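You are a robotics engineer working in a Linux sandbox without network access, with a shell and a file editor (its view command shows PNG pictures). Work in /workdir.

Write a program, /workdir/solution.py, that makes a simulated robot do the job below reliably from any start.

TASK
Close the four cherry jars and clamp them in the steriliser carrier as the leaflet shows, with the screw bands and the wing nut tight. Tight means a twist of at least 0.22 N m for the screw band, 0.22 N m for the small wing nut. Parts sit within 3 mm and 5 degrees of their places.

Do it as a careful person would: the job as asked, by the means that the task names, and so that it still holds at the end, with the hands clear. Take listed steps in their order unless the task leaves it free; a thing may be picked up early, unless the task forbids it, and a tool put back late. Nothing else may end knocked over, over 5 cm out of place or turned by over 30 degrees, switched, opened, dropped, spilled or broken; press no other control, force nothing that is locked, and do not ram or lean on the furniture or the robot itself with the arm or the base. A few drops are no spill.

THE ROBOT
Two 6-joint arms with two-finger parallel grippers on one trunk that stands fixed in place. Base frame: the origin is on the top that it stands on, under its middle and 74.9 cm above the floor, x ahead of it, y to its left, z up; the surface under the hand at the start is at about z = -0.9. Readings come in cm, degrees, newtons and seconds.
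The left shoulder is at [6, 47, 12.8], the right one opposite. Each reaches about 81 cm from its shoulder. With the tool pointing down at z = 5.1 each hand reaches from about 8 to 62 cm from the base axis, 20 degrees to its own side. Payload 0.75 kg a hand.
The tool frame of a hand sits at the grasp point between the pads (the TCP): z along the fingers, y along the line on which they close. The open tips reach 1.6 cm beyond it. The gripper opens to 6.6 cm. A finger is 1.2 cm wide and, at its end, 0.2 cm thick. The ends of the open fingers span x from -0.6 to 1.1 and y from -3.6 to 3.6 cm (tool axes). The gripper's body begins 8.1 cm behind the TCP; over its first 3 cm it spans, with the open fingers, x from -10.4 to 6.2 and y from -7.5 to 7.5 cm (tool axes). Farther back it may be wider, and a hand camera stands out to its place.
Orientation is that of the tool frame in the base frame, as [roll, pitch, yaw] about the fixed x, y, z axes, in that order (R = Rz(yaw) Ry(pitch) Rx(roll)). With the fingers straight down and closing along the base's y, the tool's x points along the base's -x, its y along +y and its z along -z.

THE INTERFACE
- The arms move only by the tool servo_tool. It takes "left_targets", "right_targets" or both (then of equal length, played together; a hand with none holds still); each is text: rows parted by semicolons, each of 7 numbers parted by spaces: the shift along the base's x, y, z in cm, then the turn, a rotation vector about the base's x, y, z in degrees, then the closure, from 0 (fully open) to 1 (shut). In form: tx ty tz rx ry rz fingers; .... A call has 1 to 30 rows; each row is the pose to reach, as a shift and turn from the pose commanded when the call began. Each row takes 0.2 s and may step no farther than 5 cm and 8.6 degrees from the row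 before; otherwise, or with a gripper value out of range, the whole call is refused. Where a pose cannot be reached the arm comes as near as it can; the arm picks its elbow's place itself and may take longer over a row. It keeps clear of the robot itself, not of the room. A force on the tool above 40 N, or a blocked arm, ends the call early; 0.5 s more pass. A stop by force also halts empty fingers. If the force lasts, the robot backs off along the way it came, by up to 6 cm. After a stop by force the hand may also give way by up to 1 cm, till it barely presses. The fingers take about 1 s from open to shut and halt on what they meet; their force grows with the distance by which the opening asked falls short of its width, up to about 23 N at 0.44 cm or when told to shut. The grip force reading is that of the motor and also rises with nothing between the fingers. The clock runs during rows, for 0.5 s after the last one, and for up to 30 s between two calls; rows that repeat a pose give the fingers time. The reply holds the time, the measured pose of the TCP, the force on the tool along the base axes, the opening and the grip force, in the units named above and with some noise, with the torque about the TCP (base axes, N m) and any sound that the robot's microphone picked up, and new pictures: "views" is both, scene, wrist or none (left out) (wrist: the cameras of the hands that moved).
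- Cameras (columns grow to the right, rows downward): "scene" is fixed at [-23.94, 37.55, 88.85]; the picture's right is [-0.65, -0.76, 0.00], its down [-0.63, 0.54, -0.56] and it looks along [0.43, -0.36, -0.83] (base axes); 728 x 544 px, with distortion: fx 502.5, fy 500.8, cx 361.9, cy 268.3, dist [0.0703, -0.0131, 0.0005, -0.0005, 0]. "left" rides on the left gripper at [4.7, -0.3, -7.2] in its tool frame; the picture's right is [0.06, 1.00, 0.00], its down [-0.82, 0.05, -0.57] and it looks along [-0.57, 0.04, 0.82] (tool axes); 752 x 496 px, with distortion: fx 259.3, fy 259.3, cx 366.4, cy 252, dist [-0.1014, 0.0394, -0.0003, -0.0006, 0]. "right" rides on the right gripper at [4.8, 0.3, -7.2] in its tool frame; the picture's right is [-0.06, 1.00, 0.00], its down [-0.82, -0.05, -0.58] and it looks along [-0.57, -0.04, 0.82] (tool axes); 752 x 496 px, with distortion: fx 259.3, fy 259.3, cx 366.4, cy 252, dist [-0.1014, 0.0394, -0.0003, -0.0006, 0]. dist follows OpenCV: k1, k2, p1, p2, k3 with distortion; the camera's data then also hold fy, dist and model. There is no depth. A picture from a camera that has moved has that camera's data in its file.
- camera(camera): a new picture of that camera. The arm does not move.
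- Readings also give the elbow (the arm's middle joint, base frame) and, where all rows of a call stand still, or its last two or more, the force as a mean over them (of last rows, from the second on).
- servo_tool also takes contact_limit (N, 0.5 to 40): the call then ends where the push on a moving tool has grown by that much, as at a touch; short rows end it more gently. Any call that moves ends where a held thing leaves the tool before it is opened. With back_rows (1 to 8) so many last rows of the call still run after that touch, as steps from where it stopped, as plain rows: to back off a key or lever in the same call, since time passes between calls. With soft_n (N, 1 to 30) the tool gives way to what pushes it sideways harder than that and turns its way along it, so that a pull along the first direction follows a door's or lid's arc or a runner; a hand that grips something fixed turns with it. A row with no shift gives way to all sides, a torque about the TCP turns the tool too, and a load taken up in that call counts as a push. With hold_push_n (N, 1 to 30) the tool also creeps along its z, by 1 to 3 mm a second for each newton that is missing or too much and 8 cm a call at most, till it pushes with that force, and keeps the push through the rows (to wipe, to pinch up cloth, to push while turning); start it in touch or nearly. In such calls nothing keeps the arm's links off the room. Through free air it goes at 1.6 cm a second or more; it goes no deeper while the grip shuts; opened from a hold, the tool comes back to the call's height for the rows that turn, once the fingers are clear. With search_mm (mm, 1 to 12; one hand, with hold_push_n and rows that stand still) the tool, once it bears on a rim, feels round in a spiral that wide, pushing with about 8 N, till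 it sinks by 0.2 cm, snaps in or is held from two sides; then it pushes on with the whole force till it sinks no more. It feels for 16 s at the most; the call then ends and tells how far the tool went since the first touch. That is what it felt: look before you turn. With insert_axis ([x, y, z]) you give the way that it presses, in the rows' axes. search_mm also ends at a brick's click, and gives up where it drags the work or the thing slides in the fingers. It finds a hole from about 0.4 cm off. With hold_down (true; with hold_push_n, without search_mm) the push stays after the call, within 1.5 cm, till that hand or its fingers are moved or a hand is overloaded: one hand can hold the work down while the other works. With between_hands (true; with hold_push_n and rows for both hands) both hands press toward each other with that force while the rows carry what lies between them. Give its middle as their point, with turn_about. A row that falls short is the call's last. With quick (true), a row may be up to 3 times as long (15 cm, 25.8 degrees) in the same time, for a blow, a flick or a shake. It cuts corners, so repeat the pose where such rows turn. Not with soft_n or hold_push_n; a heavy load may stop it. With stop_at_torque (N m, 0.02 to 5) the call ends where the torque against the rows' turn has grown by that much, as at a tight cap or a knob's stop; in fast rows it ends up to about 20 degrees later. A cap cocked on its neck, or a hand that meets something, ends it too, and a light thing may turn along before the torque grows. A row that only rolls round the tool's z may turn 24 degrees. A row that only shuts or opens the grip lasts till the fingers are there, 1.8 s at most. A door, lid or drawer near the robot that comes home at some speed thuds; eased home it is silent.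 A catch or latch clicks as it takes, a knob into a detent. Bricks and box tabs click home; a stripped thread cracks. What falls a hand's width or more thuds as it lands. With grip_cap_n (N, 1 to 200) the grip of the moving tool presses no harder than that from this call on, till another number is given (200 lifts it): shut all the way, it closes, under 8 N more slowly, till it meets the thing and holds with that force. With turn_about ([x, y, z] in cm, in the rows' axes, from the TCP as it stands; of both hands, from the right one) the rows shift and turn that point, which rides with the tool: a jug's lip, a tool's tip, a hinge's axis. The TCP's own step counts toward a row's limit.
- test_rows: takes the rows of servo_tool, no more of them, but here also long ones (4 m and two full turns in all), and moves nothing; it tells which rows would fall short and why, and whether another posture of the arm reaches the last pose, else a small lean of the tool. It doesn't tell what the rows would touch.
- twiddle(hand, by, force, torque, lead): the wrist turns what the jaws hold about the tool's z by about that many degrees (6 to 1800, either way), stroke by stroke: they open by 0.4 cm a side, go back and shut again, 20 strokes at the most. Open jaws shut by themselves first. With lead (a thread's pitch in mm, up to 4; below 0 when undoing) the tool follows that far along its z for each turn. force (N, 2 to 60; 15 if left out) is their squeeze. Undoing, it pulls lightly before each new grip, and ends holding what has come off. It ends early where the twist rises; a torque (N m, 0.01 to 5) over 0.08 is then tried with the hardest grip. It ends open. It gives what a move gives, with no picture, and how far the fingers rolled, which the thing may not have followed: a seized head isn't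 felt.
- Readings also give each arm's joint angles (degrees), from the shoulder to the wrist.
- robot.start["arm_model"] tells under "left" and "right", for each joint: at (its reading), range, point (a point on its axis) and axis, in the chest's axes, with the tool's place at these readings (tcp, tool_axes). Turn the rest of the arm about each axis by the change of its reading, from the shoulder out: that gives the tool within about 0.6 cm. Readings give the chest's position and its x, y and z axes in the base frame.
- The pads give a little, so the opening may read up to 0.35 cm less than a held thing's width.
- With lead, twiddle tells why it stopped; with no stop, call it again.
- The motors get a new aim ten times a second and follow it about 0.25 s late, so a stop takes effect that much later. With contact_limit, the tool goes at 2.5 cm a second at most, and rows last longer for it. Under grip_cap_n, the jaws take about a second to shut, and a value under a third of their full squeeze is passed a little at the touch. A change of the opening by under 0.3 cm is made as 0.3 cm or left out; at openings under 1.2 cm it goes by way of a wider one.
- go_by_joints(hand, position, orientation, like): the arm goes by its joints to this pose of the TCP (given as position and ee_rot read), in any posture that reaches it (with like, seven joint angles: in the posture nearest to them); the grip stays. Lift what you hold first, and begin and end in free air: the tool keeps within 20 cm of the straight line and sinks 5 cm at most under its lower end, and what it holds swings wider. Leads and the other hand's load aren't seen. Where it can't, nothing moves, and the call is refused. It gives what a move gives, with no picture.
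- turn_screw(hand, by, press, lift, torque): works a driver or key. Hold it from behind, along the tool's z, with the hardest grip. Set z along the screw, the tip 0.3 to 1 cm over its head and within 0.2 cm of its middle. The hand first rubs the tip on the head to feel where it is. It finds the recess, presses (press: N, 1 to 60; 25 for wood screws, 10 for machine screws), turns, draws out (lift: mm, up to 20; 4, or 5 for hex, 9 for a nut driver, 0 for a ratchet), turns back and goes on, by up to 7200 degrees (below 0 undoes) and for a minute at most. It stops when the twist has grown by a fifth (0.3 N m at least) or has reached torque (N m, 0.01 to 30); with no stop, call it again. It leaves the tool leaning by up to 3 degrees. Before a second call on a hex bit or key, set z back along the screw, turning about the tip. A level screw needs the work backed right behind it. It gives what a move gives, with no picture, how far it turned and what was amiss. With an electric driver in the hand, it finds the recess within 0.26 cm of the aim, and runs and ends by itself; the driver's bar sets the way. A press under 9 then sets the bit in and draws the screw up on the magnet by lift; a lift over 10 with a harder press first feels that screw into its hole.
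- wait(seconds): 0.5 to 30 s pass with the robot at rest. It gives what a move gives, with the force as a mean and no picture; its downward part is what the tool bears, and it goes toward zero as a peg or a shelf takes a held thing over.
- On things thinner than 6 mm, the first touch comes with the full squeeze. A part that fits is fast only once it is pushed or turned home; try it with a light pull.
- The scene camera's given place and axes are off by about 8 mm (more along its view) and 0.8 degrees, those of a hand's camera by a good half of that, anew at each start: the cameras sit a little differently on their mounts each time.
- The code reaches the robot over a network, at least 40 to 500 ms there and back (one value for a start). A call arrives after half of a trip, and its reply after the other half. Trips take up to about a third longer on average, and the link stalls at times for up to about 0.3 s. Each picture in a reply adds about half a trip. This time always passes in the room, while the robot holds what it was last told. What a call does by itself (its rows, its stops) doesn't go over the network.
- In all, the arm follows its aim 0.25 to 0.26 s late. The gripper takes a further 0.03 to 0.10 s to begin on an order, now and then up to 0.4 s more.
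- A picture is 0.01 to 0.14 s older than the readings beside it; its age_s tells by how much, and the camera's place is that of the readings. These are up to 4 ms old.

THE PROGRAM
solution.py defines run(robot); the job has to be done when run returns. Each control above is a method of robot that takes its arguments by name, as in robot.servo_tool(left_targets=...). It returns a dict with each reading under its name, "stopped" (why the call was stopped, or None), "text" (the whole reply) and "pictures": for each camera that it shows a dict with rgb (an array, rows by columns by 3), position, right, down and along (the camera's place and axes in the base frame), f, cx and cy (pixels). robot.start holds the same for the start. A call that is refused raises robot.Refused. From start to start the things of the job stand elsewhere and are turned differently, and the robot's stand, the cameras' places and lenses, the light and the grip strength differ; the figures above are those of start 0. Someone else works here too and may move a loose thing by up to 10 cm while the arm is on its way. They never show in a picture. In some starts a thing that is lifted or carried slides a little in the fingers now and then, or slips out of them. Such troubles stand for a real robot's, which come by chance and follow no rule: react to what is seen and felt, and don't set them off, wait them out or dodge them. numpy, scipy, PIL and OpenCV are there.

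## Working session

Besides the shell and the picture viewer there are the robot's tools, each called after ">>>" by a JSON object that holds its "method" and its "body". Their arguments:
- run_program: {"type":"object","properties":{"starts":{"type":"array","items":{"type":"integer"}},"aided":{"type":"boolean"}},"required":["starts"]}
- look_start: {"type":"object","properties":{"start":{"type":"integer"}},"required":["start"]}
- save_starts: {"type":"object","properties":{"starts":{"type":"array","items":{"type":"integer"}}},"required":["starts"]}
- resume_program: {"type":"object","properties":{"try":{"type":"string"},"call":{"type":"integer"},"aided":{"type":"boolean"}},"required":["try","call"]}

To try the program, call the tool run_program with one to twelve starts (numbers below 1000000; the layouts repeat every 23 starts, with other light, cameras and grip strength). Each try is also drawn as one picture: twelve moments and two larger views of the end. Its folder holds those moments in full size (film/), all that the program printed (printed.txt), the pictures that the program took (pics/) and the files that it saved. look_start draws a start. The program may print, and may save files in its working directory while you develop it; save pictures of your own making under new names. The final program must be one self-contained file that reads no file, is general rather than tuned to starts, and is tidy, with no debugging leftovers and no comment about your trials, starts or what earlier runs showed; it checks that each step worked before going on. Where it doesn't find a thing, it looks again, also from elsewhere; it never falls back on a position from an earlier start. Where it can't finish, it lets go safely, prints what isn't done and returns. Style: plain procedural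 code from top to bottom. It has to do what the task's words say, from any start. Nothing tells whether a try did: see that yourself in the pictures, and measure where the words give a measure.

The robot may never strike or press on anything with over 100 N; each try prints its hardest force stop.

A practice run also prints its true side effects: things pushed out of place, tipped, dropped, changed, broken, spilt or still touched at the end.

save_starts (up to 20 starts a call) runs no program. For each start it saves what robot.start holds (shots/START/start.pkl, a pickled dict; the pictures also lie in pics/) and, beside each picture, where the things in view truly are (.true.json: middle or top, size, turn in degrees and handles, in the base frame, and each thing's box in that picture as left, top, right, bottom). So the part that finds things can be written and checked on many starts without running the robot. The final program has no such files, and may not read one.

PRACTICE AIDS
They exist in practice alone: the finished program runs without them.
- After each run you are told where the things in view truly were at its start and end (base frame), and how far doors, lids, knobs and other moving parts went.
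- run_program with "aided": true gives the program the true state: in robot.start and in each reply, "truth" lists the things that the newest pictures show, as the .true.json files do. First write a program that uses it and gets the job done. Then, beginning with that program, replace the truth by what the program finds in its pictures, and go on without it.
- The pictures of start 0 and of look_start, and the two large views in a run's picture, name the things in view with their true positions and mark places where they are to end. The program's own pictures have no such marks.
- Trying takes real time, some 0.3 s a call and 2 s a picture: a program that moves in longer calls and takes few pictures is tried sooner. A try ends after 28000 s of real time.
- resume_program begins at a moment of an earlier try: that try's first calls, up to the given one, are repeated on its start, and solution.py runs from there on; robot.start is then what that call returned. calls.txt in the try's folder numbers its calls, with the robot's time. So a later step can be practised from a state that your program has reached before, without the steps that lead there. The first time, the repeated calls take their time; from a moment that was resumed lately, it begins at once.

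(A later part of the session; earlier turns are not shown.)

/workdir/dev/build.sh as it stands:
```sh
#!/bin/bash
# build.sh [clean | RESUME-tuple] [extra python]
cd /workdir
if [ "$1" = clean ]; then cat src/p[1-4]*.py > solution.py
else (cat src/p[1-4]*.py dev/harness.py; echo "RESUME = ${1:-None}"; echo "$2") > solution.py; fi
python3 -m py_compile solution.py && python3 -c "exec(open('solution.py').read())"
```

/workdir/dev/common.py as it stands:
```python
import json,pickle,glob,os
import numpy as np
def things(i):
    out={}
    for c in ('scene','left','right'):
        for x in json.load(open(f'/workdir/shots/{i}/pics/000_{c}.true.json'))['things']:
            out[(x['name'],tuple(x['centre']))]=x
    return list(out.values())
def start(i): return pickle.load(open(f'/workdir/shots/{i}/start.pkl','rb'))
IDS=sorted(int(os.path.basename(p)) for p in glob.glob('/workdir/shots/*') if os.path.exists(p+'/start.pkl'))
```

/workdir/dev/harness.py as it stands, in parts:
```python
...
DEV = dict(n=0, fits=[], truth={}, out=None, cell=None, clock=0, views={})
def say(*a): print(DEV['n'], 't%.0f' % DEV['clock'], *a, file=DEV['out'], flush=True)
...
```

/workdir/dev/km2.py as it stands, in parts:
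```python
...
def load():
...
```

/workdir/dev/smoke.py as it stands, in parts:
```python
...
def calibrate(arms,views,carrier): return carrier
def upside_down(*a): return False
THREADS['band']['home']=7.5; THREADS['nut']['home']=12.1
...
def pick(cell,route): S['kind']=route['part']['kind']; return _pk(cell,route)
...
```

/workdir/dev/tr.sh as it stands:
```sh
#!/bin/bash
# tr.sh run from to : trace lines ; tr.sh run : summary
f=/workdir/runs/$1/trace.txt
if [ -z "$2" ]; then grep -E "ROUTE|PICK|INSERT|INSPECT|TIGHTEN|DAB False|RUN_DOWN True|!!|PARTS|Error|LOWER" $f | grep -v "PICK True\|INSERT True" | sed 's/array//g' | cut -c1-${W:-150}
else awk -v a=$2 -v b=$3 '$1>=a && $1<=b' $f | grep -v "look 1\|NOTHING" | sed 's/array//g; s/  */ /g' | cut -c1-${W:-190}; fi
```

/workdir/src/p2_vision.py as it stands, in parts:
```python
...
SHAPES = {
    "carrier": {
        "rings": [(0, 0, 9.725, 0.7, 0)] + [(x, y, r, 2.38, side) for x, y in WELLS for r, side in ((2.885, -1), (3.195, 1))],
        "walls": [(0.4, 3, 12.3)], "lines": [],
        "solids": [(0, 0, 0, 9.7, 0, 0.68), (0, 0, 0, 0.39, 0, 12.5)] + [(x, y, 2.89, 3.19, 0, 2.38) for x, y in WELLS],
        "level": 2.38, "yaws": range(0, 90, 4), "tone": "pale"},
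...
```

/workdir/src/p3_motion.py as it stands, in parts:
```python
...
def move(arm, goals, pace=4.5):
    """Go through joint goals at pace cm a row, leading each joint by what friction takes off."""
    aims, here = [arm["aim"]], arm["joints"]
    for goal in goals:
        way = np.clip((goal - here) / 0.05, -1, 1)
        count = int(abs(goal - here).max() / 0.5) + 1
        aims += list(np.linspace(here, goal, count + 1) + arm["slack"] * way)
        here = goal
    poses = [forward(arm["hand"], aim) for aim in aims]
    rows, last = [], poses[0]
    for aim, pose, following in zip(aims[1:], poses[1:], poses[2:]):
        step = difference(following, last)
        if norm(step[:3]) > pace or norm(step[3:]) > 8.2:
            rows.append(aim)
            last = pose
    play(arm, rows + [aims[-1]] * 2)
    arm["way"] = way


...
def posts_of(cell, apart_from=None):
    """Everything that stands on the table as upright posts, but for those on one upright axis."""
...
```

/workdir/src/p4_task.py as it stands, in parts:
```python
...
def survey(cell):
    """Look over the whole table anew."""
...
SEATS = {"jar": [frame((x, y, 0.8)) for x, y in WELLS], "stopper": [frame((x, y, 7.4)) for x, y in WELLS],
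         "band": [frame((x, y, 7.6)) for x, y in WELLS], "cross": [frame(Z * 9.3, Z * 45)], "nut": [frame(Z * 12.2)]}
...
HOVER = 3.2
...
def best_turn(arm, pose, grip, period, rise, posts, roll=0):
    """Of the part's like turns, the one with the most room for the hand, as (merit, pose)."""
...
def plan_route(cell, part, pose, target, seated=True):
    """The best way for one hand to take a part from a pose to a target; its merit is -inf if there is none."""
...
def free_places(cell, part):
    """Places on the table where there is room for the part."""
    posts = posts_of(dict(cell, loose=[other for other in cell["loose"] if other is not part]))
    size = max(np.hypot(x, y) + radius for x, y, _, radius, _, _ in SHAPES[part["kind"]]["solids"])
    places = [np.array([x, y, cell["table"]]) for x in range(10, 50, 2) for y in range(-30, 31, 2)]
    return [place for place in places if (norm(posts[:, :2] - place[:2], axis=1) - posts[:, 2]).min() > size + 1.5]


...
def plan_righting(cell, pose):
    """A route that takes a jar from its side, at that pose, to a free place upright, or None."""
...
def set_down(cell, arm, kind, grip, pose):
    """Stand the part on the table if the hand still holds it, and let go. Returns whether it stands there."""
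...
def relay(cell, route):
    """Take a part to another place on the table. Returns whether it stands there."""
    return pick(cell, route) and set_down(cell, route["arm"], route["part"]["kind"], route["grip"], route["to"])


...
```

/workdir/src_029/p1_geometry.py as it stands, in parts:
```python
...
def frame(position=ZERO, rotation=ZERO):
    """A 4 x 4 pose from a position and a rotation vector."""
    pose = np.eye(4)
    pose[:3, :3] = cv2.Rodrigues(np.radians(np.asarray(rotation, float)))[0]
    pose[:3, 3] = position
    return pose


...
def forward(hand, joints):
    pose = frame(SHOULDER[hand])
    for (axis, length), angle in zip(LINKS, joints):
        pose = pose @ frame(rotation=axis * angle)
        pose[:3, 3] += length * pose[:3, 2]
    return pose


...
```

```bash
cd /workdir && sed -i 's/^def upside_down(\*a): return False/def upside_down(*a): return False\ndef sits_on(*a): return rng.random()>PF/' dev/smoke.py && cat > dev/x_lay.py <<'E'
real_upside_down = upside_down
OLD = {"rings": [(0, 0, 2.49, 1.18, -1), (0, 0, 2.49, 1.05, 1)], "solids": [(0, 0, 0, 2.48, 0.6, 1.18), (0, 0, 0, 1.55, 0, 1.9)]}
def upside_down(*a):
    r = real_upside_down(*a); say("UPSIDE", a[1], r, "forced", DEV.get("force")); return r or DEV.get("force")
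def flips(cell):
    spots, new = {}, dict(SHAPES["stopper"])
    for rnd in range(2):
        DEV["force"] = rnd == 0; SHAPES["stopper"].update(OLD if rnd == 0 else new)
        for kind in ("stopper", "band"):
            parts = [p for p in cell["loose"] if p["kind"] == kind]
            part = parts[-1] if rnd == 0 else min(parts + [spots[kind]], key=lambda p: abs(norm(p["pose"][:2, 3] - spots[kind]["pose"][:2, 3]) - 1))
            route = max((plan_route(cell, part, part["pose"], cell["carrier"] @ s) for s in SEATS[kind]), key=lambda r: r["merit"])
            say("FLIP", route["way"], part["pose"][:2, 3])
            if pick(cell, route): set_down(cell, route["arm"], kind, route["grip"], route["from"])
            spots[kind] = cell["loose"][-1]
        SHAPES["stopper"].update(new)
        if rnd == 0: survey(cell)
def lay(cell, rng):
    posts = np.vstack([posts_of(cell), (0, 0, 1e3, cell["table"] + 0.5)])
    for _ in range(60):
        part = rng.choice([p for p in cell["loose"] if p["kind"] == "jar"])
        fp = free_places(cell, {"kind": "cross"}) or free_places(cell, {"kind": "jar"}); place = fp[rng.integers(len(fp))]
        lying = frame(place, Z * rng.uniform(0, 360)) @ frame((-2.9, 0, 2.8), Y * 90)
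        r = plan_righting(cell, lying)
        if r:
            m, start = best_turn(r["arm"], part["pose"], r["grip"], 15, HOVER, posts_of(cell, part["pose"][:3, 3]))
            if m > 0.8: break
    say("LAY", relay(cell, dict(r, part=part, to=r["from"], **{"from": start})), place)
    return place
def fit_all(cell, kind):
    if kind != "jar": return
    rng = np.random.default_rng(int(abs(cell["carrier"][0, 3]) * 1000))
    flips(cell)
    for _ in range(2):
        place = lay(cell, rng)
        survey(cell)
        part = min([p for p in cell["loose"] if p["kind"] == "jar"], key=lambda p: norm(p["pose"][:3, 3] - place))
        route = max((plan_route(cell, part, part["pose"], cell["carrier"] @ s) for s in SEATS[kind]), key=lambda r: r["merit"])
        if "arm" in route and pick(cell, route): set_down(cell, route["arm"], kind, route["grip"], route["from"])
        survey(cell)
E
dev/build.sh clean && cd dev && OMP_NUM_THREADS=1 python3 smoke.py 0 0.02; cd .. && dev/build.sh None "$(cat dev/x_lay.py)" && cd dev && OMP_NUM_THREADS=1 python3 smoke.py 0 0.0;  grep -E 'FLIP|LAY|RIGHT|Trace' /tmp/trace.txt | cut -c1-200 | head -20
```

```text
Not done, as a band sits askew. Still to be fitted: 1 x band, 1 x cross, 1 x nut
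454 calls 591.6000000000049
ne 988, in pick
  File "<string>", line 1079, in turn_over
  File "<string>", line 704, in park
  File "<string>", line 696, in travel
  File "<string>", line 25, in g
  File "<string>", line 566, in move_freely
  File "<string>", line 559, in move
  File "<string>", line 25, in g
  File "<string>", line 509, in play
  File "<string>", line 12, in servo_tool
  File "/workdir/dev/smoke.py", line 28, in servo_tool
    d=difference(a,b); assert norm(d[:3])<5 and norm(d[3:])<8.6,d
                              ^^^^^^^^^^^^^^^^^^^^^^^^^^^^^^^^^
AssertionError: [ 1.74 -3.12 -0.15 -6.27 -5.41  3.09]

80 calls 129.9999999999999
50 t86 FLIP ('stopper', 'right', 0, 0) [ 28.6 -17.4]
79 t130 Traceback (most recent call last):
```

```bash
cd /workdir && tail -42 /tmp/trace.txt | cut -c1-170 | head -24; python3 - <<'E'
import pickle,numpy as np
np.set_printoptions(precision=2,suppress=True,linewidth=200)
D=pickle.load(open('/tmp/dev.pkl','rb'))
for n in sorted(D['cells'])[-20:]:
    print(n,[(a['joints'],a['aim']-a['command']) for a in D['cells'][n]['arms']][0])
E
```

```text
66 t114   . l turn_over>take_over>look 1 [22.52  8.7  47.57] tl [ 13.9 -55.5] q5 -101.8 F [0.6, -1.1, 0.6] Tz 0.0 w 6.6 0.2  
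66 t114  fit pick>turn_over>take_over stopper [25.44 -2.44 45.97] yaw 16 d [0. 0. 0. 0. 0. 0.] share 1.00 
67 t116   . l turn_over>take_over>settle 5 [23.36  4.6  47.15] tl [ 15.5 -55.2] q5 -107.1 F [0.6, -1.1, 0.6] Tz 0.0 w 6.6 0.2  
68 t117   . l turn_over>take_over>settle 2 [23.75  4.48 46.63] tl [ 16. -55.] q5 -113.6 F [0.6, -1.1, 0.6] Tz 0.0 w 6.6 0.2  
69 t118   . l turn_over>take_over>look 1 [23.75  4.48 46.63] tl [ 16. -55.] q5 -113.6 F [0.6, -1.1, 0.6] Tz 0.0 w 6.6 0.2  
69 t118  fit pick>turn_over>take_over stopper [25.44 -2.44 45.97] yaw 16 d [0. 0. 0. 0. 0. 0.] share 1.00 
70 t119   . l turn_over>take_over>settle 3 [24.14  1.96 46.73] tl [ 15.4 -55.2] q5 -111.6 F [0.6, -1.1, 0.6] Tz 0.0 w 6.6 0.2  
71 t120   . l turn_over>take_over>look 1 [24.14  1.96 46.73] tl [ 15.4 -55.2] q5 -111.6 F [0.6, -1.1, 0.6] Tz 0.0 w 6.6 0.2  
71 t120  fit pick>turn_over>take_over stopper [25.44 -2.44 45.97] yaw 16 d [0. 0. 0. 0. 0. 0.] share 1.00 
72 t121   . l turn_over>take_over>settle 3 [24.85 -0.42 46.71] tl [ 15.5 -55.2] q5 -113.5 F [0.6, -1.1, 0.6] Tz 0.0 w 6.6 0.2  
73 t122   . l turn_over>take_over>look 1 [24.85 -0.42 46.71] tl [ 15.5 -55.2] q5 -113.5 F [0.6, -1.1, 0.6] Tz 0.0 w 6.6 0.2  
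73 t122  fit pick>turn_over>take_over stopper [25.44 -2.44 45.97] yaw 16 d [0. 0. 0. 0. 0. 0.] share 1.00 
74 t123   . l turn_over>take_over>shut 1 [24.85 -0.42 46.71] tl [ 15.5 -55.2] q5 -113.5 F [0.6, -1.1, 0.6] Tz 0.5 w 4.8 0.2  
75 t124   . l turn_over>take_over>shut 2 [24.85 -0.42 46.71] tl [ 15.5 -55.2] q5 -113.5 F [0.6, -1.1, 0.6] Tz 0.5 w 4.8 0.2  
76 t124   . r pick>turn_over>let_go 1 [25.73 -2.66 47.  ] tl [-15.4  55.2] q5 5.3 F [0.8, -0.8, 0.9] Tz 0.5 w 4.8 0.0  
77 t125   . r pick>turn_over>let_go 2 [25.73 -2.66 47.  ] tl [-15.4  55.2] q5 5.3 F [0.8, -0.8, 0.9] Tz 0.0 w 6.6 0.0  
78 t127   . r pick>pick>turn_over 3 [ 27.66 -10.73  47.28] tl [-15.3  55.2] q5 3.4 F [0.8, -0.8, 0.9] Tz 0.0 w 6.6 0.0  
79 t130   . r turn_over>park>travel 14 [ 28.39 -41.49  28.55] tl [ 2.1 -0.1] q5 -35.5 F [0.8, -0.8, 0.9] Tz 0.0 w 6.6 0.0  
79 t130 Traceback (most recent call last):
  File "<string>", line 60, in run
  File "<string>", line 1314, in run
  File "<string>", line 97, in fit_all
  File "<string>", line 78, in flips
  File "<string>", line 25, in g
60 (array([ 52.65,  27.24, 101.34,  -0.06,  51.28,  -1.29]), array([ 0.66,  1.99,  0.5 , -1.34, -0.2 ,  1.39]))
61 (array([ 52.65,  27.24, 101.34,  -0.06,  51.28,  -1.29]), array([ 0.66,  1.99,  0.5 , -1.34, -0.2 ,  1.39]))
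62 (array([52.65, 24.84, 99.95, -0.06, 54.83, -1.29]), array([ 0.66,  1.9 ,  0.37, -1.34, -0.17,  1.39]))
63 (array([52.65, 24.84, 99.95, -0.06, 54.83, -1.29]), array([ 0.66,  1.9 ,  0.37, -1.34, -0.17,  1.39]))
64 (array([45.05, 10.8 , 73.37, 86.95, 60.75,  5.32]), array([ 0.06,  1.78,  0.78, -0.84,  1.11, -0.17]))
65 (array([45.05, 10.8 , 73.37, 86.95, 60.75,  5.32]), array([ 0.06,  1.78,  0.78, -0.84,  1.11, -0.17]))
66 (array([45.05, 10.8 , 73.37, 86.95, 60.75,  5.32]), array([ 0.06,  1.78,  0.78, -0.84,  1.11, -0.17]))
67 (array([45.05, 10.8 , 73.37, 86.95, 60.75,  5.32]), array([ 0.06,  1.78,  0.78, -0.84,  1.11, -0.17]))
68 (array([45.05, 10.8 , 73.37, 86.95, 60.75,  5.32]), array([ 0.06,  1.78,  0.78, -0.84,  1.11, -0.17]))
69 (array([45.05, 10.8 , 73.37, 86.95, 60.75,  5.32]), array([ 0.06,  1.78,  0.78, -0.84,  1.11, -0.17]))
70 (array([45.05, 10.8 , 73.37, 86.95, 60.75,  5.32]), array([ 0.06,  1.78,  0.78, -0.84,  1.11, -0.17]))
71 (array([45.05, 10.8 , 73.37, 86.95, 60.75,  5.32]), array([ 0.06,  1.78,  0.78, -0.84,  1.11, -0.17]))
72 (array([45.05, 10.8 , 73.37, 86.95, 60.75,  5.32]), array([ 0.06,  1.78,  0.78, -0.84,  1.11, -0.17]))
73 (array([45.05, 10.8 , 73.37, 86.95, 60.75,  5.32]), array([ 0.06,  1.78,  0.78, -0.84,  1.11, -0.17]))
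74 (array([45.05, 10.8 , 73.37, 86.95, 60.75,  5.32]), array([ 0.06,  1.78,  0.78, -0.84,  1.11, -0.17]))
75 (array([45.05, 10.8 , 73.37, 86.95, 60.75,  5.32]), array([ 0.06,  1.78,  0.78, -0.84,  1.11, -0.17]))
76 (array([44.96, 10.65, 73.37, 87.  , 60.81,  5.32]), array([ 0.06,  1.78,  0.78, -0.84,  1.11, -0.17]))
77 (array([44.96, 10.65, 73.37, 87.  , 60.81,  5.32]), array([ 0.06,  1.78,  0.78, -0.84,  1.11, -0.17]))
78 (array([32.18,  3.83, 80.65, 88.85, 73.33,  3.45]), array([-0.16,  1.24,  1.  , -0.79,  1.23, -0.45]))
79 (array([ 14.37, -13.62,  93.82,  -0.64,  97.78, -35.53]), array([ 1.21,  1.15,  1.66, -1.33, -1.25,  0.97]))
```

```bash
cd /workdir && python3 - <<'E'
p='/workdir/src/p3_motion.py'; s=open(p).read()
s=s.replace("""    poses = [forward(arm["hand"], aim) for aim in aims]
""","""    poses = [forward(arm["hand"], aim - arm["aim"] + arm["command"]) for aim in aims]
""")
open(p,'w').write(s)
E
ls runs/030_start31 | head -20; dev/build.sh None "$(cat dev/x_lay.py)" && cd dev && OMP_NUM_THREADS=1 python3 smoke.py 0 0.0;  grep -E 'FLIP|LAY|RIGHT|Trace' /tmp/trace.txt | cut -c1-200 | head -20
```

```text
calls.txt
dev.pkl
film
film.png
pics
printed.txt
solution.py
trace.txt
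Done: the jars are closed and clamped.
328 calls 479.80000000000155
50 t86 FLIP ('stopper', 'right', 0, 0) [ 28.6 -17.4]
88 t146 FLIP ('band', 'right', 0, 0) [ 40.2 -28.8]
150 t239 FLIP ('stopper', 'left', 0, 0) [38. 30.]
152 t241 FLIP ('band', 'left', 0, 0) [16. 18.]
154 t244 RIGHTING [ 14.74 -23.39   1.9 ] (('jar', 'right', -45), 2.6946949677084278, array([ 30., -26.]))
154 t244 RIGHTING [ 11.   -30.72   1.9 ] (('jar', 'right', 55), 2.490758551099023, array([ 18., -14.]))
172 t272 LAY True [ 10.  -28.   -0.9]
239 t360 RIGHTING [  9.17 -29.36   1.9 ] (('jar', 'right', -45), 2.669580187852434, array([ 30., -26.]))
239 t360 RIGHTING [ 13.47 -24.59   1.9 ] (('jar', 'right', -45), 2.684104248202232, array([ 30., -26.]))
239 t360 RIGHTING [ 22.95 -25.3    1.9 ] (('jar', 'right', -45), 2.5369884998554415, array([ 30., -26.]))
239 t360 RIGHTING [ 16.53 -19.5    1.9 ] (('jar', 'right', -45), 2.702364302450148, array([ 30., -26.]))
239 t360 RIGHTING [ 14.22 -21.71   1.9 ] (('jar', 'right', -45), 2.6956175759638823, array([ 30., -26.]))
239 t360 RIGHTING [ 14.54 -31.39   1.9 ] (('jar', 'right', -45), 2.6686169050537076, array([ 30., -26.]))
239 t360 RIGHTING [ 15.1  -21.88   1.9 ] (('jar', 'right', -45), 2.6793676431758673, array([ 30., -26.]))
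239 t360 RIGHTING [ 17.78 -27.71   1.9 ] None
239 t360 RIGHTING [ 19.61 -30.41   1.9 ] (('jar', 'right', -45), 2.669978001431387, array([ 30., -26.]))
239 t360 RIGHTING [ 11.68 -25.64   1.9 ] None
239 t360 RIGHTING [ 23.76 -30.89   1.9 ] (('jar', 'right', 55), 2.4788483624431756, array([ 18., -14.]))
258 t387 LAY True [ 24.  -28.   -0.9]
```

>>> {"method": "run_program", "body": {"starts": [0,3,8,10,14,26], "aided": true}}

```text
start 0: the program ran to its end; ended at 760 s after 428 calls; force stops 0; side effects: none; picture: runs/031_start0/film.png
truly, at the start (base frame, cm): small cherry jar middle [27.0, 24.0, 2.7], turned -29.0 degrees; glass stopper middle [9.7, 12.1, 0.0], turned 5.0 degrees; small cherry jar middle [41.2, 42.2, 2.7], turned 117.0 degrees; glass stopper middle [51.5, -11.2, 0.0], turned 162.0 degrees; small cherry jar middle [47.1, 30.8, 2.7], turned 66.0 degrees; glass stopper middle [36.0, -15.7, 0.0], turned -10.0 degrees; small cherry jar middle [6.6, 27.0, 2.7], turned -125.0 degrees; glass stopper middle [28.6, -17.4, 0.0], turned -96.0 degrees; hold-down cross middle [48.3, 14.6, 0.2], turned -48.0 degrees; screw band middle [24.1, -40.5, -0.1], turned -132.0 degrees; screw band middle [5.9, -17.0, -0.1], turned -101.0 degrees; screw band middle [49.7, -2.3, -0.1], turned 10.0 degrees; screw band middle [40.2, -28.8, -0.1], turned -85.0 degrees; small wing nut middle [20.8, 32.8, 0.0], turned 16.0 degrees; steriliser carrier middle [27.3, 3.9, 5.3], turned -87.0 degrees; leaflet middle [72.1, 3.6, 12.3], turned -85.0 degrees
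truly, at the end (base frame, cm): small cherry jar middle [27.0, 24.0, 2.7], turned -29.0 degrees; glass stopper middle [9.7, 12.1, 0.0], turned 5.0 degrees; small cherry jar middle [41.2, 42.2, 2.7], turned 117.0 degrees; glass stopper middle [22.5, -20.0, 0.0], turned -177.0 degrees; small cherry jar middle [34.1, 27.8, 2.7], turned 4.0 degrees; glass stopper middle [36.0, -15.7, 0.0], turned -10.0 degrees; small cherry jar middle [47.2, -10.5, 1.9], turned -158.0 degrees; glass stopper middle [28.6, -17.4, 0.0], turned -96.0 degrees; hold-down cross middle [48.3, 14.6, 0.2], turned -48.0 degrees; screw band middle [14.2, -14.7, -0.1], turned -72.0 degrees; screw band middle [5.9, -17.0, -0.1], turned -101.0 degrees; screw band middle [49.7, -2.3, -0.1], turned 10.0 degrees; screw band middle [40.2, -28.8, -0.1], turned -85.0 degrees; small wing nut middle [20.8, 32.8, 0.0], turned 16.0 degrees
Done: the jars are closed and clamped.

start 3: the program ran to its end; ended at 632 s after 343 calls; force stops 0; side effects: none; picture: runs/031_start3/film.png
truly, at the start (base frame, cm): small cherry jar middle [25.1, 25.2, 2.8], turned -57.0 degrees; glass stopper middle [36.3, -32.9, 0.1], turned -170.0 degrees; small cherry jar middle [34.7, 26.1, 2.8], turned 125.0 degrees; glass stopper middle [10.8, -17.0, 0.1], turned -46.0 degrees; small cherry jar middle [46.8, -4.2, 2.8], turned 49.0 degrees; glass stopper middle [49.7, -13.7, 0.1], turned -113.0 degrees; small cherry jar middle [47.1, 30.7, 2.8], turned -61.0 degrees; glass stopper middle [30.9, -23.7, 0.1], turned -172.0 degrees; hold-down cross middle [52.8, 15.1, 0.3], turned 78.0 degrees; screw band middle [22.0, -23.1, 0.0], turned -170.0 degrees; screw band middle [13.2, -27.1, 0.0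], turned -92.0 degrees; screw band middle [32.7, -13.5, 0.0], turned 70.0 degrees; screw band middle [50.3, -23.5, 0.0], turned -92.0 degrees; small wing nut middle [8.1, 30.4, 0.1], turned -126.0 degrees; steriliser carrier middle [30.1, 2.4, 5.4], turned -95.0 degrees
truly, at the end (base frame, cm): small cherry jar middle [31.7, 18.0, 2.8], turned -50.0 degrees; glass stopper middle [36.3, -32.9, 0.1], turned -170.0 degrees; small cherry jar middle [34.7, 26.1, 2.8], turned 125.0 degrees; glass stopper middle [10.8, -17.0, 0.1], turned -46.0 degrees; small cherry jar middle [46.8, -4.2, 2.8], turned 49.0 degrees; glass stopper middle [17.9, -10.2, 0.1], turned -114.0 degrees; small cherry jar middle [47.1, 30.7, 2.8], turned -61.0 degrees; glass stopper middle [30.9, -23.7, 0.1], turned -172.0 degrees; hold-down cross middle [52.8, 15.1, 0.3], turned 78.0 degrees; screw band middle [22.0, -23.1, 0.0], turned -170.0 degrees; screw band middle [11.6, 22.1, 0.0], turned 3.0 degrees; screw band middle [32.7, -13.5, 0.0], turned 70.0 degrees; screw band middle [50.3, -23.5, 0.0], turned -92.0 degrees; small wing nut middle [8.1, 30.4, 0.1], turned -126.0 degrees
Done: the jars are closed and clamped.

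start 8: the program ran to its end; ended at 766 s after 376 calls; force stops 0; side effects: none; picture: runs/031_start8/film.png
truly, at the start (base frame, cm): small cherry jar middle [23.8, 46.0, 3.3], turned 85.0 degrees; glass stopper middle [9.0, -13.1, 0.7], turned 17.0 degrees; small cherry jar middle [24.6, 31.1, 3.3], turned 144.0 degrees; glass stopper middle [25.8, -24.0, 0.7], turned -58.0 degrees; small cherry jar middle [46.9, 0.6, 3.3], turned 56.0 degrees; glass stopper middle [35.8, -21.2, 0.7], turned 53.0 degrees; small cherry jar middle [17.9, 16.1, 3.3], turned -126.0 degrees; glass stopper middle [6.9, -22.2, 0.7], turned 71.0 degrees; hold-down cross middle [40.0, 26.4, 0.8], turned -56.0 degrees; screw band middle [33.6, -38.5, 0.5], turned -34.0 degrees; screw band middle [17.9, -33.3, 0.5], turned 53.0 degrees; screw band middle [23.7, -15.4, 0.5], turned 169.0 degrees; screw band middle [43.2, -10.9, 0.5], turned -153.0 degrees; small wing nut middle [4.6, 27.6, 0.6], turned -50.0 degrees; steriliser carrier middle [27.0, -0.7, 6.0], turned -93.0 degrees; leaflet middle [70.6, -6.1, 13.0], turned -100.0 degrees
truly, at the end (base frame, cm): small cherry jar middle [23.8, 46.0, 3.3], turned 85.0 degrees; glass stopper middle [9.0, -13.1, 0.7], turned 17.0 degrees; small cherry jar middle [28.1, 21.6, 3.3], turned 125.0 degrees; glass stopper middle [25.8, -24.0, 0.7], turned -58.0 degrees; small cherry jar middle [46.9, 0.6, 3.3], turned 56.0 degrees; glass stopper middle [35.8, -21.2, 0.7], turned 53.0 degrees; small cherry jar middle [17.9, 16.1, 3.3], turned -126.0 degrees; glass stopper middle [40.0, -28.4, 0.7], turned 12.0 degrees; hold-down cross middle [40.0, 26.4, 0.8], turned -56.0 degrees; screw band middle [14.1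, -20.3, 0.5], turned 25.0 degrees; screw band middle [17.9, -33.3, 0.5], turned 53.0 degrees; screw band middle [23.7, -15.4, 0.5], turned 169.0 degrees; screw band middle [43.2, -10.9, 0.5], turned -153.0 degrees; small wing nut middle [4.6, 27.6, 0.6], turned -50.0 degrees
Done: the jars are closed and clamped.

start 10: the program ran to its end; ended at 707 s after 385 calls; force stops 0; side effects: none; picture: runs/031_start10/film.png
truly, at the start (base frame, cm): small cherry jar middle [32.7, 17.1, 3.2], turned 91.0 degrees; glass stopper middle [41.1, -17.7, 0.5], turned -170.0 degrees; small cherry jar middle [19.1, 29.4, 3.2], turned 103.0 degrees; glass stopper middle [6.6, -30.7, 0.5], turned -145.0 degrees; small cherry jar middle [50.1, 3.9, 3.2], turned 58.0 degrees; glass stopper middle [47.6, -6.6, 0.5], turned 169.0 degrees; small cherry jar middle [22.1, 39.0, 3.2], turned 158.0 degrees; glass stopper middle [31.0, -13.3, 0.5], turned 109.0 degrees; hold-down cross middle [50.0, 22.8, 0.7], turned -150.0 degrees; screw band middle [20.8, -29.0, 0.4], turned -142.0 degrees; screw band middle [52.9, -17.3, 0.4], turned -143.0 degrees; screw band middle [43.7, -28.5, 0.4], turned 26.0 degrees; screw band middle [31.6, -30.0, 0.4], turned -46.0 degrees; small wing nut middle [46.8, 43.5, 0.5], turned 152.0 degrees; steriliser carrier middle [32.9, 2.5, 5.8], turned -96.0 degrees; leaflet middle [75.6, -9.5, 12.8], turned -93.0 degrees
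truly, at the end (base frame, cm): 
Done: the jars are closed and clamped.

start 14: the program ran to its end; ended at 765 s after 363 calls; force stops 0; side effects: none; picture: runs/031_start14/film.png
truly, at the start (base frame, cm): small cherry jar middle [45.4, 16.3, 3.0], turned -165.0 degrees; glass stopper middle [15.1, -7.3, 0.3], turned -27.0 degrees; small cherry jar middle [20.2, 47.6, 3.0], turned -70.0 degrees; glass stopper middle [4.8, -25.2, 0.3], turned 161.0 degrees; small cherry jar middle [34.2, 39.8, 3.0], turned 109.0 degrees; glass stopper middle [51.8, -6.1, 0.3], turned -51.0 degrees; small cherry jar middle [32.3, 30.7, 3.0], turned -85.0 degrees; glass stopper middle [36.6, -19.5, 0.3], turned -4.0 degrees; hold-down cross middle [52.2, 33.6, 0.5], turned 90.0 degrees; screw band middle [28.0, -25.4, 0.2], turned -80.0 degrees; screw band middle [19.2, -17.2, 0.2], turned 115.0 degrees; screw band middle [47.7, 5.2, 0.2], turned 61.0 degrees; screw band middle [33.1, -5.1, 0.2], turned -97.0 degrees; small wing nut middle [16.3, 23.9, 0.3], turned -65.0 degrees; steriliser carrier middle [29.5, 10.1, 5.7], turned -92.0 degrees; leaflet middle [73.9, 15.7, 12.6], turned -99.0 degrees
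truly, at the end (base frame, cm): small cherry jar middle [41.8, -29.9, 2.2], turned -4.0 degrees; glass stopper middle [15.1, -7.3, 0.3], turned -27.0 degrees; small cherry jar middle [20.2, 47.6, 3.0], turned -70.0 degrees; glass stopper middle [30.7, -5.8, 0.7], turned 39.0 degrees; small cherry jar middle [34.2, 39.8, 3.0], turned 109.0 degrees; glass stopper middle [51.8, -6.1, 0.3], turned -51.0 degrees; small cherry jar middle [32.3, 30.7, 3.0], turned -85.0 degrees; glass stopper middle [36.6, -19.5, 0.3], turned -4.0 degrees; hold-down cross middle [52.2, 33.6, 0.5], turned 90.0 degrees; screw band middle [28.0, -25.4, 0.2], turned -80.0 degrees; screw band middle [15.8, -16.4, 0.2], turned 109.0 degrees; screw band middle [47.7, 5.2, 0.2], turned 61.0 degrees; screw band middle [35.4, -4.8, 0.2], turned -91.0 degrees; small wing nut middle [16.3, 23.9, 0.3], turned -65.0 degrees; steriliser carrier middle [29.5, 10.1, 5.7], turned -92.0 degrees
Done: the jars are closed and clamped.

start 26: the program ran to its end; ended at 682 s after 378 calls; force stops 0; side effects: none; picture: runs/031_start26/film.png
truly, at the start (base frame, cm): small cherry jar middle [25.1, 25.2, 3.3], turned -57.0 degrees; glass stopper middle [36.3, -32.9, 0.7], turned -170.0 degrees; small cherry jar middle [34.7, 26.1, 3.3], turned 125.0 degrees; glass stopper middle [10.8, -17.0, 0.7], turned -46.0 degrees; small cherry jar middle [46.8, -4.2, 3.3], turned 49.0 degrees; glass stopper middle [49.7, -13.7, 0.7], turned -113.0 degrees; small cherry jar middle [47.1, 30.7, 3.3], turned -61.0 degrees; glass stopper middle [30.9, -23.7, 0.7], turned -172.0 degrees; hold-down cross middle [52.8, 15.1, 0.8], turned 78.0 degrees; screw band middle [22.0, -23.1, 0.5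], turned -170.0 degrees; screw band middle [13.2, -27.1, 0.5], turned -92.0 degrees; screw band middle [32.7, -13.5, 0.5], turned 70.0 degrees; screw band middle [50.3, -23.5, 0.5], turned -92.0 degrees; small wing nut middle [8.1, 30.4, 0.6], turned -126.0 degrees; steriliser carrier middle [30.1, 2.4, 6.0], turned -95.0 degrees
truly, at the end (base frame, cm): small cherry jar middle [25.2, 25.3, 3.3], turned -58.0 degrees; glass stopper middle [36.3, -32.9, 0.7], turned -170.0 degrees; small cherry jar middle [38.9, 34.1, 3.3], turned 128.0 degrees; glass stopper middle [24.0, -17.7, 0.7], turned -76.0 degrees; small cherry jar middle [46.8, -4.2, 3.3], turned 49.0 degrees; glass stopper middle [49.7, -13.7, 0.7], turned -113.0 degrees; small cherry jar middle [51.6, 28.6, 2.5], turned -107.0 degrees; glass stopper middle [30.9, -23.7, 0.7], turned -172.0 degrees; hold-down cross middle [52.8, 15.1, 0.8], turned 78.0 degrees; screw band middle [15.9, -14.0, 0.5], turned -161.0 degrees; screw band middle [13.2, -27.1, 0.5], turned -92.0 degrees; screw band middle [32.7, -13.5, 0.5], turned 70.0 degrees; screw band middle [50.3, -23.5, 0.5], turned -92.0 degrees; small wing nut middle [8.1, 30.4, 0.6], turned -126.0 degrees
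Done: the jars are closed and clamped.
```

```bash
cd /workdir && for s in 0 3 8 10 14 26; do echo == $s; grep -E 'FLIP|LAY|UPSIDE|!!|recognise|Trace|PICK' runs/031_start$s/trace.txt | grep -v 'so far' | sed -E 's/ d \[[^]]*\]//; s/pick>//g' | cut -c1-150; done
```

```text
== 0
50 t92 FLIP ('stopper', 'right', 8, 0) [ 51.2 -10.8]
66 t133 UPSIDE stopper False forced True
91 t177 PICK False
91 t177 FLIP ('band', 'right', 0, 0) [ 23.8 -40.4]
104 t194 UPSIDE band False forced True
128 t237 PICK False
153 t274 FLIP ('stopper', 'left', 0, 0) [36.2 28. ]
163 t295 UPSIDE stopper True forced False
188 t336 PICK False
188 t336 FLIP ('band', 'left', 0, 0) [16.2 17.8]
201 t354 UPSIDE band True forced False
228 t396 PICK False
231 t423  fit relay>recognise jar [ 6.15 27.3  -1.2 ] yaw 90 share 0.88 TRUE [6.6, 27.0] -0.9 yaw -125.0 tilt 0
240 t435 PICK True
252 t453 LAY True [ 48.   -14.    -1.12]
279 t504  fit recognise jar [ 47.29 -14.76  -1.1 ] yaw 30 share 0.50 TRUE [47.7, -13.7] -2.1 yaw -150.0 tilt 90
279 t504  fit recognise jar [ 49.24 -16.43   1.7 ] yaw 120 share 0.72 TRUE [47.7, -13.7] -2.1 yaw -150.0 tilt 90
282 t516  fit relay>recognise jar [ 49.16 -16.57   1.57] yaw 120 share 0.84 TRUE [47.7, -13.7] -2.1 yaw -150.0 tilt 90
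299 t537 PICK True
300 t539 !! relay>set_down>travel stopped in row 5 (left hand): the held thing left the tool; the commanded pose is now the measured one {}
302 t542 PICK False
329 t592  fit relay>recognise jar [46.63 31.1  -1.18] yaw -150 share 0.83 TRUE [47.1, 30.8] -0.9 yaw 66.0 tilt 0
339 t605 PICK True
348 t620 LAY True [10.   24.   -1.12]
375 t670  fit recognise jar [ 9.9  24.94 -1.11] yaw -75 share 0.42 TRUE [10.9, 23.9] -2.1 yaw -76.0 tilt 90
375 t670  fit recognise jar [ 6.98 23.22  1.64] yaw 14 share 0.66 TRUE [10.9, 23.9] -2.1 yaw -76.0 tilt 90
377 t679  fit relay>recognise jar [ 6.76 23.2   1.52] yaw 13 share 0.85 TRUE [10.9, 23.9] -2.1 yaw -76.0 tilt 90
391 t696 PICK True
399 t710 PICK False
== 3
50 t95 FLIP ('stopper', 'right', 0, 0) [ 49.8 -13.8]
66 t139 UPSIDE stopper False forced True
90 t185 PICK False
90 t185 FLIP ('band', 'right', 0, 0) [ 13.2 -27.2]
101 t202 UPSIDE band False forced True
126 t248 PICK False
151 t286 FLIP ('stopper', 'left', 0, 0) [13.8 14.2]
161 t309 UPSIDE stopper True forced False
185 t350 PICK False
185 t350 FLIP ('band', 'left', 0, 0) [11.8 22. ]
197 t368 UPSIDE band False forced False
197 t368 PICK True
205 t383  fit relay>recognise jar [45.76 -2.89 -1.07] yaw -60 share 0.39 TRUE [46.8, -4.2] -0.8 yaw 49.0 tilt 0
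205 t383  fit relay>recognise jar [45.36 -1.58  1.86] yaw 121 share 0.58 TRUE [46.8, -4.2] -0.8 yaw 49.0 tilt 0
208 t394  fit relay>recognise jar [45.61 -2.11  1.9 ] yaw -57 share 0.65 TRUE [46.8, -4.2] -0.8 yaw 49.0 tilt 0
212 t400 PICK False
212 t400 PICK False
212 t400 LAY False [12.   10.   -0.94]
238 t447  fit recognise jar [25.35 25.04 -1.03] yaw -45 share 0.81 TRUE [25.1, 25.2] -0.8 yaw -57.0 tilt 0
242 t453 PICK False
269 t506  fit relay>recognise jar [48.26 28.04 -0.91] yaw -90 share 0.22 TRUE [47.1, 30.7] -0.8 yaw -61.0 tilt 0
269 t506  fit relay>recognise jar [43.9  30.6   1.86] yaw 0 share 0.00 TRUE [47.1, 30.7] -0.8 yaw -61.0 tilt 0
269 t506 PICK False
269 t506 LAY False [12.   10.   -0.94]
296 t556  fit recognise jar [32.06 17.72 -1.07] yaw -60 share 0.72 TRUE [31.8, 18.0] -0.8 yaw -51.0 tilt 0
307 t570 PICK True
== 8
50 t105 FLIP ('stopper', 'right', 0, 0) [  6.8 -22. ]
62 t145 UPSIDE stopper False forced True
86 t195 PICK False
86 t195 FLIP ('band', 'right', 0, 0) [ 33.6 -38.2]
97 t213 UPSIDE band False forced True
122 t264 PICK False
147 t307 FLIP ('stopper', 'left', 0, 0) [28.  21.8]
157 t331 UPSIDE stopper True forced False
181 t376 PICK False
181 t376 FLIP ('band', 'left', 0, 0) [12.  22.2]
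192 t395 UPSIDE band True forced False
216 t440 PICK False
219 t449  fit relay>recognise jar [24.06 31.44 -0.5 ] yaw 150 share 0.84 TRUE [24.6, 31.1] -0.3 yaw 144.0 tilt 0
226 t460 PICK True
233 t474 LAY True [42.   12.   -0.39]
260 t530  fit recognise jar [41.66 12.25 -0.31] yaw -45 share 0.51 TRUE [41.4, 11.4] -0.6 yaw 68.0 tilt 90
260 t530  fit recognise jar [39.03 12.58  2.18] yaw 155 share 0.52 TRUE [41.4, 11.4] -0.6 yaw 68.0 tilt 90
260 t530 PICK False
287 t592  fit relay>recognise jar [42.89 12.83 -0.43] yaw -135 share 0.53 TRUE [41.4, 11.4] -0.6 yaw 68.0 tilt 90
287 t592  fit relay>recognise jar [44.43 10.42  2.43] yaw 155 share 0.64 TRUE [41.4, 11.4] -0.6 yaw 68.0 tilt 90
289 t602  fit relay>recognise jar [44.6  10.4   2.28] yaw 160 share 0.72 TRUE [41.4, 11.4] -0.6 yaw 68.0 tilt 90
298 t616 PICK True
305 t630 PICK False
305 t630 LAY False [22.   28.   -0.39]
332 t684  fit recognise jar [28.03 21.92 -0.47] yaw -45 share 0.78 TRUE [28.4, 21.6] -0.3 yaw 125.0 tilt 0
340 t697 PICK True
== 10
50 t94 FLIP ('stopper', 'right', 0, 0) [  7. -31.]
62 t130 UPSIDE stopper False forced True
87 t176 PICK False
87 t176 FLIP ('band', 'right', 0, 0) [ 32. -30.]
99 t194 UPSIDE band False forced True
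125 t240 PICK False
150 t277 FLIP ('stopper', 'left', 0, 0) [16.2 15.8]
162 t302 UPSIDE stopper True forced False
187 t344 PICK False
187 t344 FLIP ('band', 'left', 0, 0) [29.6 25.8]
194 t355 PICK False
197 t372  fit relay>recognise jar [32.85 17.24 -0.69] yaw 45 share 0.79 
209 t387 PICK True
216 t400 LAY True [10.   18.   -0.62]
242 t447  fit recognise jar [ 9.37 17.83 -0.69] yaw -90 share 0.43 
242 t447  fit recognise jar [ 7.25 19.79  2.1 ] yaw 135 share 0.60 
245 t461  fit relay>recognise jar [ 7.28 19.85  1.98] yaw -46 share 0.83 
257 t477 PICK True
264 t489 PICK False
290 t540  fit relay>recognise jar [50.22  3.89 -0.78] yaw -105 share 0.81 
303 t557 PICK True
311 t572 LAY True [26.   20.   -0.62]
338 t622  fit recognise jar [25.76 20.9  -0.63] yaw -60 share 0.43 
338 t622  fit recognise jar [24.12 17.77  2.11] yaw -131 share 0.71 
340 t632  fit relay>recognise jar [23.98 17.72  2.07] yaw 53 share 0.80 
349 t644 PICK True
356 t656 PICK False
== 14
50 t106 FLIP ('stopper', 'right', 8, 0) [  5. -25.]
63 t148 UPSIDE stopper False forced True
87 t199 PICK False
87 t199 FLIP ('band', 'right', 8, 0) [ 19.4 -16.8]
98 t219 UPSIDE band False forced True
122 t268 PICK False
147 t312 FLIP ('stopper', 'left', 0, 0) [14. 14.]
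158 t337 UPSIDE stopper True forced False
159 t342 !! turn_over>travel stopped in row 15 (left hand): the held thing left the tool; the commanded pose is now the measured one {'heard': 'thud'}
161 t345 PICK False
161 t345 FLIP ('band', 'left', 0, 0) [ 9.8 20. ]
171 t362 UPSIDE band True forced False
198 t413 PICK False
201 t422  fit relay>recognise jar [44.96 16.41 -0.84] yaw -105 share 0.80 TRUE [45.4, 16.3] -0.6 yaw -165.0 tilt 0
210 t437 PICK True
218 t454 LAY True [10.   16.   -0.77]
245 t511  fit recognise jar [ 9.79 18.75 -0.69] yaw -90 share 0.47 TRUE [10.6, 17.9] -1.0 yaw -81.0 tilt 90
245 t511  fit recognise jar [ 6.72 17.5   1.95] yaw 45 share 0.76 TRUE [10.6, 17.9] -1.0 yaw -81.0 tilt 90
247 t520  fit relay>recognise jar [ 6.46 17.59  1.91] yaw 10 share 0.81 TRUE [10.6, 17.9] -1.0 yaw -81.0 tilt 90
256 t534 PICK True
263 t548 PICK False
290 t619  fit relay>recognise jar [13.95 14.12 -0.93] yaw 105 share 0.92 TRUE [14.2, 13.6] -0.6 yaw 5.0 tilt 0
302 t638 PICK True
309 t651 LAY True [ 42.   -30.    -0.77]
335 t706  fit recognise jar [ 41.38 -30.    -0.76] yaw 30 share 0.42 TRUE [41.8, -29.9] -1.0 yaw -4.0 tilt 90
335 t706  fit recognise jar [ 41.99 -32.87   2.  ] yaw 86 share 0.53 TRUE [41.8, -29.9] -1.0 yaw -4.0 tilt 90
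335 t706 PICK False
== 26
50 t95 FLIP ('stopper', 'right', 0, 0) [ 11.  -17.2]
61 t131 UPSIDE stopper False forced True
86 t177 PICK False
86 t177 FLIP ('band', 'right', 0, 0) [ 22.2 -23.2]
98 t195 UPSIDE band False forced True
123 t241 PICK False
148 t279 FLIP ('stopper', 'left', 0, 0) [12.2 16. ]
159 t303 UPSIDE stopper True forced False
184 t344 PICK False
184 t344 FLIP ('band', 'left', 0, 0) [21.6 14. ]
195 t361 UPSIDE band True forced False
221 t404 PICK False
224 t412  fit relay>recognise jar [34.99 25.99 -0.47] yaw 120 share 0.75 TRUE [34.7, 26.1] -0.3 yaw 125.0 tilt 0
228 t417 PICK False
228 t417 LAY False [14.   14.   -0.42]
255 t467  fit recognise jar [25.32 25.06 -0.46] yaw -45 share 0.84 TRUE [25.1, 25.2] -0.3 yaw -57.0 tilt 0
262 t477 PICK True
296 t543  fit relay>recognise jar [47.43 30.78 -0.53] yaw 75 share 0.71 TRUE [47.1, 30.7] -0.3 yaw -61.0 tilt 0
303 t553 PICK True
304 t556 !! relay>set_down>travel stopped in row 8 (left hand): the held thing left the tool; the commanded pose is now the measured one {'heard': 'th
306 t558 LAY False [36.   20.   -0.42]
333 t610  fit recognise jar [25.48 25.09 -0.47] yaw -45 share 0.76 TRUE [25.1, 25.3] -0.3 yaw -58.0 tilt 0
342 t622 PICK True
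```

```bash
cd /workdir && W=190 dev/tr.sh 031_start3 186 198 | grep -v '  \. '; W=190 dev/tr.sh 031_start10 187 194;  for s in 0 8 14 26; do grep 'fit.*upside_down' runs/031_start$s/trace.txt | cut -c1-190; done; cat dev/t14.py; cd dev; python3 t14.py 031_start3 2 101 197
```

```text
186 t354 . r make_room>park>travel 13 [ 28.01 -41.71 29.25] tl [0.7 0.1] q5 -35.4 F [3.3, 1.9, 2.2] Tz -0.12 w 6.56 0.1 
187 t356 . l pick>travel 9 [11.86 22.11 15.07] tl [-0.2 0.3] q5 1.5 F [1.0, -1.0, 2.4] Tz -0.08 w 6.56 0.1 
188 t357 fit pick>close_in band [11.94 22.07 -0.81] yaw -75 d [-0.06 -0.13 0.13 -0.01 -0. 0.01] share 0.62 
189 t359 . l pick>close_in 5 [11.95 22.06 5.32] tl [-0. 0.2] q5 1.3 F [-0.5, -1.3, 2.0] Tz -0.05 w 6.56 0.1 
190 t360 fit pick>close_in band [11.93 22.1 -0.77] yaw -75 d [-0.01 0.04 0.04 -0. 0. 0.06] share 0.60 
191 t361 . l pick>close_in>settle 2 [12.01 21.84 5.32] tl [ 0.1 -0.3] q5 1.4 F [0.5, 0.6, 0.3] Tz 0.02 w 6.56 0.2 
192 t362 . l pick>close_in>settle 4 [12.09 21.86 2.3 ] tl [ 0.2 -0.1] q5 1.0 F [-0.4, -0.7, 2.8] Tz -0.02 w 6.56 0.0 
193 t363 fit pick>close_in band [11.93 22.09 -0.8 ] yaw -75 d [ 0. -0.01 -0.04 -0.01 -0. 0.03] share 0.55 
194 t365 . l pick>close_in>shut 1 [12.07 21.88 2.29] tl [0.1 0. ] q5 1.2 F [-0.2, 0.7, 0.7] Tz 0.01 w 5.63 28.9 
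195 t366 . l pick>close_in>shut 2 [12.07 21.88 2.29] tl [0.1 0. ] q5 1.2 F [-0.6, 1.0, 1.0] Tz 0.02 w 5.63 28.9 
196 t367 . l pick>rise 3 [12.09 21.91 4.32] tl [0.1 0.1] q5 1.2 F [0.5, 0.3, -4.4] Tz -0.01 w 5.63 28.5 
197 t368 fit pick>upside_down>upside_down band [12.03 22.15 1.23] yaw -75 d [ 0. -0. -0. -0.02 -0.24 -0. ] share 0.65 TRUE [11.8, 22.2] 1.2 yaw 3.0 tilt 180
197 t368 fit pick>upside_down>upside_down band [12.01 22.16 2.73] yaw -75 d [-0.01 0. -0.14 -0.39 -0.01 -0. ] share 0.70 TRUE [11.8, 22.2] 1.2 yaw 3.0 tilt 180
197 t368 UPSIDE band False forced False
197 t368 PICK True
198 t370 . l set_down>travel 6 [12.03 21.83 4.13] tl [ 0.1 -0.1] q5 0.8 F [0.2, -1.0, 2.2] Tz -0.05 w 5.63 28.6 
187 t344 . l pick>set_down>let_go 2 [28.03 41.74 28.97] tl [ 0. -0.7] q5 33.6 F [2.3, -0.5, 3.0] Tz 0.08 w 6.57 0.0 
187 t344 PICK False
187 t344 FLIP ('band', 'left', 0, 0) [29.6 25.8]
188 t347 . r make_room>park>travel 9 [ 27.73 -41.96 28.19] tl [-0.3 -0.3] q5 -39.3 F [-1.6, 0.7, -3.6] Tz -0.08 w 6.57 0.0 
189 t349 . l pick>travel 7 [29.84 25.86 14.86] tl [-0.2 -0. ] q5 0.3 F [0.7, -0.4, 2.4] Tz -0.1 w 6.57 0.1 
190 t350 fit pick>close_in band [29.87 26.04 -0.54] yaw -45 d [ 0.07 -0.16 0.08 -0. -0. 0.02] share 0.66 TRUE [29.8, 26.1] -0.4 yaw -57.0 tilt 180
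191 t352 . l pick>close_in 5 [29.86 25.91 5.61] tl [-0. 0.1] q5 0.1 F [-0.6, 0.2, 2.5] Tz 0.02 w 6.57 0.0 
192 t353 fit pick>close_in band [29.92 25.99 -0.54] yaw -45 d [ 0.05 -0.05 0. -0. -0. -0. ] share 0.01 
193 t354 . l pick>set_down>let_go 1 [29.78 26.02 5.6 ] tl [-0.3 0.3] q5 0.2 F [-2.0, 2.1, 0.7] Tz -0.03 w 6.57 0.0 
194 t355 . l pick>set_down>let_go 2 [29.78 26.02 5.6 ] tl [-0.3 0.4] q5 0.2 F [-2.6, 2.8, 0.6] Tz -0.03 w 6.57 0.1 
194 t355 PICK False
194 t355 RIGHTING [15.26 -8.95 2.18] (('jar', 'right', 55), 2.450871136463045, ([ 24., -18.]))
194 t355 RIGHTING [ 7.97 20.07 2.18] (('jar', 'right', -45), 2.8157744775006486, ([ 28., -22.]))
104 t194  fit pick>upside_down>upside_down band [ 23.55 -40.2    1.05] yaw 15 d [-0.11  0.01 -0.02 -0.3   0.39  0.  ] share 0.96 TRUE [23.9, -40.4] 1.1 yaw -132.0 tilt 0
104 t194  fit pick>upside_down>upside_down band [ 23.65 -40.19   2.79] yaw 15 d [-0.01  0.03  0.07 -0.   -0.11 -0.  ] share 0.47 TRUE [23.9, -40.4] 1.1 yaw -132.0 tilt 0
201 t354  fit pick>upside_down>upside_down band [16.36 17.91  0.98] yaw -61 d [ 0.01  0.03  0.12  0.07 -0.13 -0.  ] share 0.49 TRUE [16.8, 17.6] 1.0 yaw -4.0 tilt 180
201 t354  fit pick>upside_down>upside_down band [16.35 17.91  2.49] yaw -61 d [-0.01  0.03 -0.02 -0.18 -0.05 -0.  ] share 0.72 TRUE [16.8, 17.6] 1.0 yaw -4.0 tilt 180
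97 t213  fit pick>upside_down>upside_down band [ 33.57 -38.26   1.65] yaw 15 d [-0.03  0.    0.08 -0.21  0.51  0.  ] share 0.97 TRUE [33.5, -38.6] 1.7 yaw -34.0 tilt 0
97 t213  fit pick>upside_down>upside_down band [ 33.72 -38.21   3.31] yaw 15 d [ 0.11  0.05  0.09  0.01 -0.18 -0.  ] share 0.43 TRUE [33.5, -38.6] 1.7 yaw -34.0 tilt 0
192 t395  fit pick>upside_down>upside_down band [11.94 22.16  1.75] yaw -75 d [ 0.03 -0.01  0.01 -0.06 -0.11  0.  ] share 0.48 TRUE [12.3, 22.0] 1.8 yaw -116.0 tilt 180
192 t395  fit pick>upside_down>upside_down band [11.94 22.17  3.28] yaw -75 d [ 0.02  0.01 -0.12 -0.28 -0.15  0.  ] share 0.72 TRUE [12.3, 22.0] 1.8 yaw -116.0 tilt 180
98 t219  fit pick>upside_down>upside_down band [ 19.01 -16.93   1.24] yaw 75 d [-0.06 -0.09  0.12 -0.66  0.22  0.01] share 0.89 TRUE [19.0, -17.3] 1.3 yaw 115.0 tilt 1
98 t219  fit pick>upside_down>upside_down band [ 19.07 -16.85   2.96] yaw 75 d [-0.01 -0.    0.19 -0.57  0.39  0.01] share 0.52 TRUE [19.0, -17.3] 1.3 yaw 115.0 tilt 1
171 t362  fit pick>upside_down>upside_down band [ 9.97 19.97  1.27] yaw -75 d [ 0.02 -0.02 -0.05  0.17 -0.18  0.  ] share 0.47 TRUE [10.3, 19.7] 1.3 yaw 157.0 tilt 180
171 t362  fit pick>upside_down>upside_down band [ 9.97 20.02  2.82] yaw -75 d [ 0.01  0.03 -0.16 -0.28  0.03 -0.  ] share 0.77 TRUE [10.3, 19.7] 1.3 yaw 157.0 tilt 180
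98 t195  fit pick>upside_down>upside_down band [ 22.   -23.28   1.68] yaw 60 d [-0.    0.07  0.12 -0.43  0.38 -0.  ] share 0.86 TRUE [21.9, -23.1] 1.7 yaw -171.0 tilt 0
98 t195  fit pick>upside_down>upside_down band [ 22.01 -23.17   3.43] yaw 60 d [ 0.    0.17  0.22 -0.1   0.05 -0.  ] share 0.46 TRUE [21.9, -23.1] 1.7 yaw -171.0 tilt 0
195 t361  fit pick>upside_down>upside_down band [21.76 14.32  1.57] yaw -60 d [ 0.05 -0.07  0.07 -0.05 -0.02  0.  ] share 0.43 TRUE [21.5, 14.4] 1.5 yaw 82.0 tilt 180
195 t361  fit pick>upside_down>upside_down band [21.76 14.3   3.05] yaw -60 d [ 0.04 -0.09 -0.1  -0.2  -0.15 -0.  ] share 0.60 TRUE [21.5, 14.4] 1.5 yaw 82.0 tilt 180
from off import *
D=loaddev(sys.argv[1]); ims=[]
for n in map(int,sys.argv[3:]):
    im=D['V'][n]['image'][...,::-1].astype(np.uint8).copy(); cv2.putText(im,str(n),(5,25),0,.8,(0,255,255),2)
    for f in D['fits']:
        if f['n']==n:
            M=f['pose']@inv(f['parts'][0]['pose'])
            for u in visible_edges(D['V'][n],[dict(p,pose=M@p['pose']) for p in f['parts']],f['others'])[1]: cv2.circle(im,tuple((u*16).astype(int)),12,(0,255,0) if len(f['parts'])>1 else (255,0,255),-1,cv2.LINE_AA,4)
    ims.append(im[:,126:626])
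mont(ims,min(len(ims),int(sys.argv[2])),1)
```

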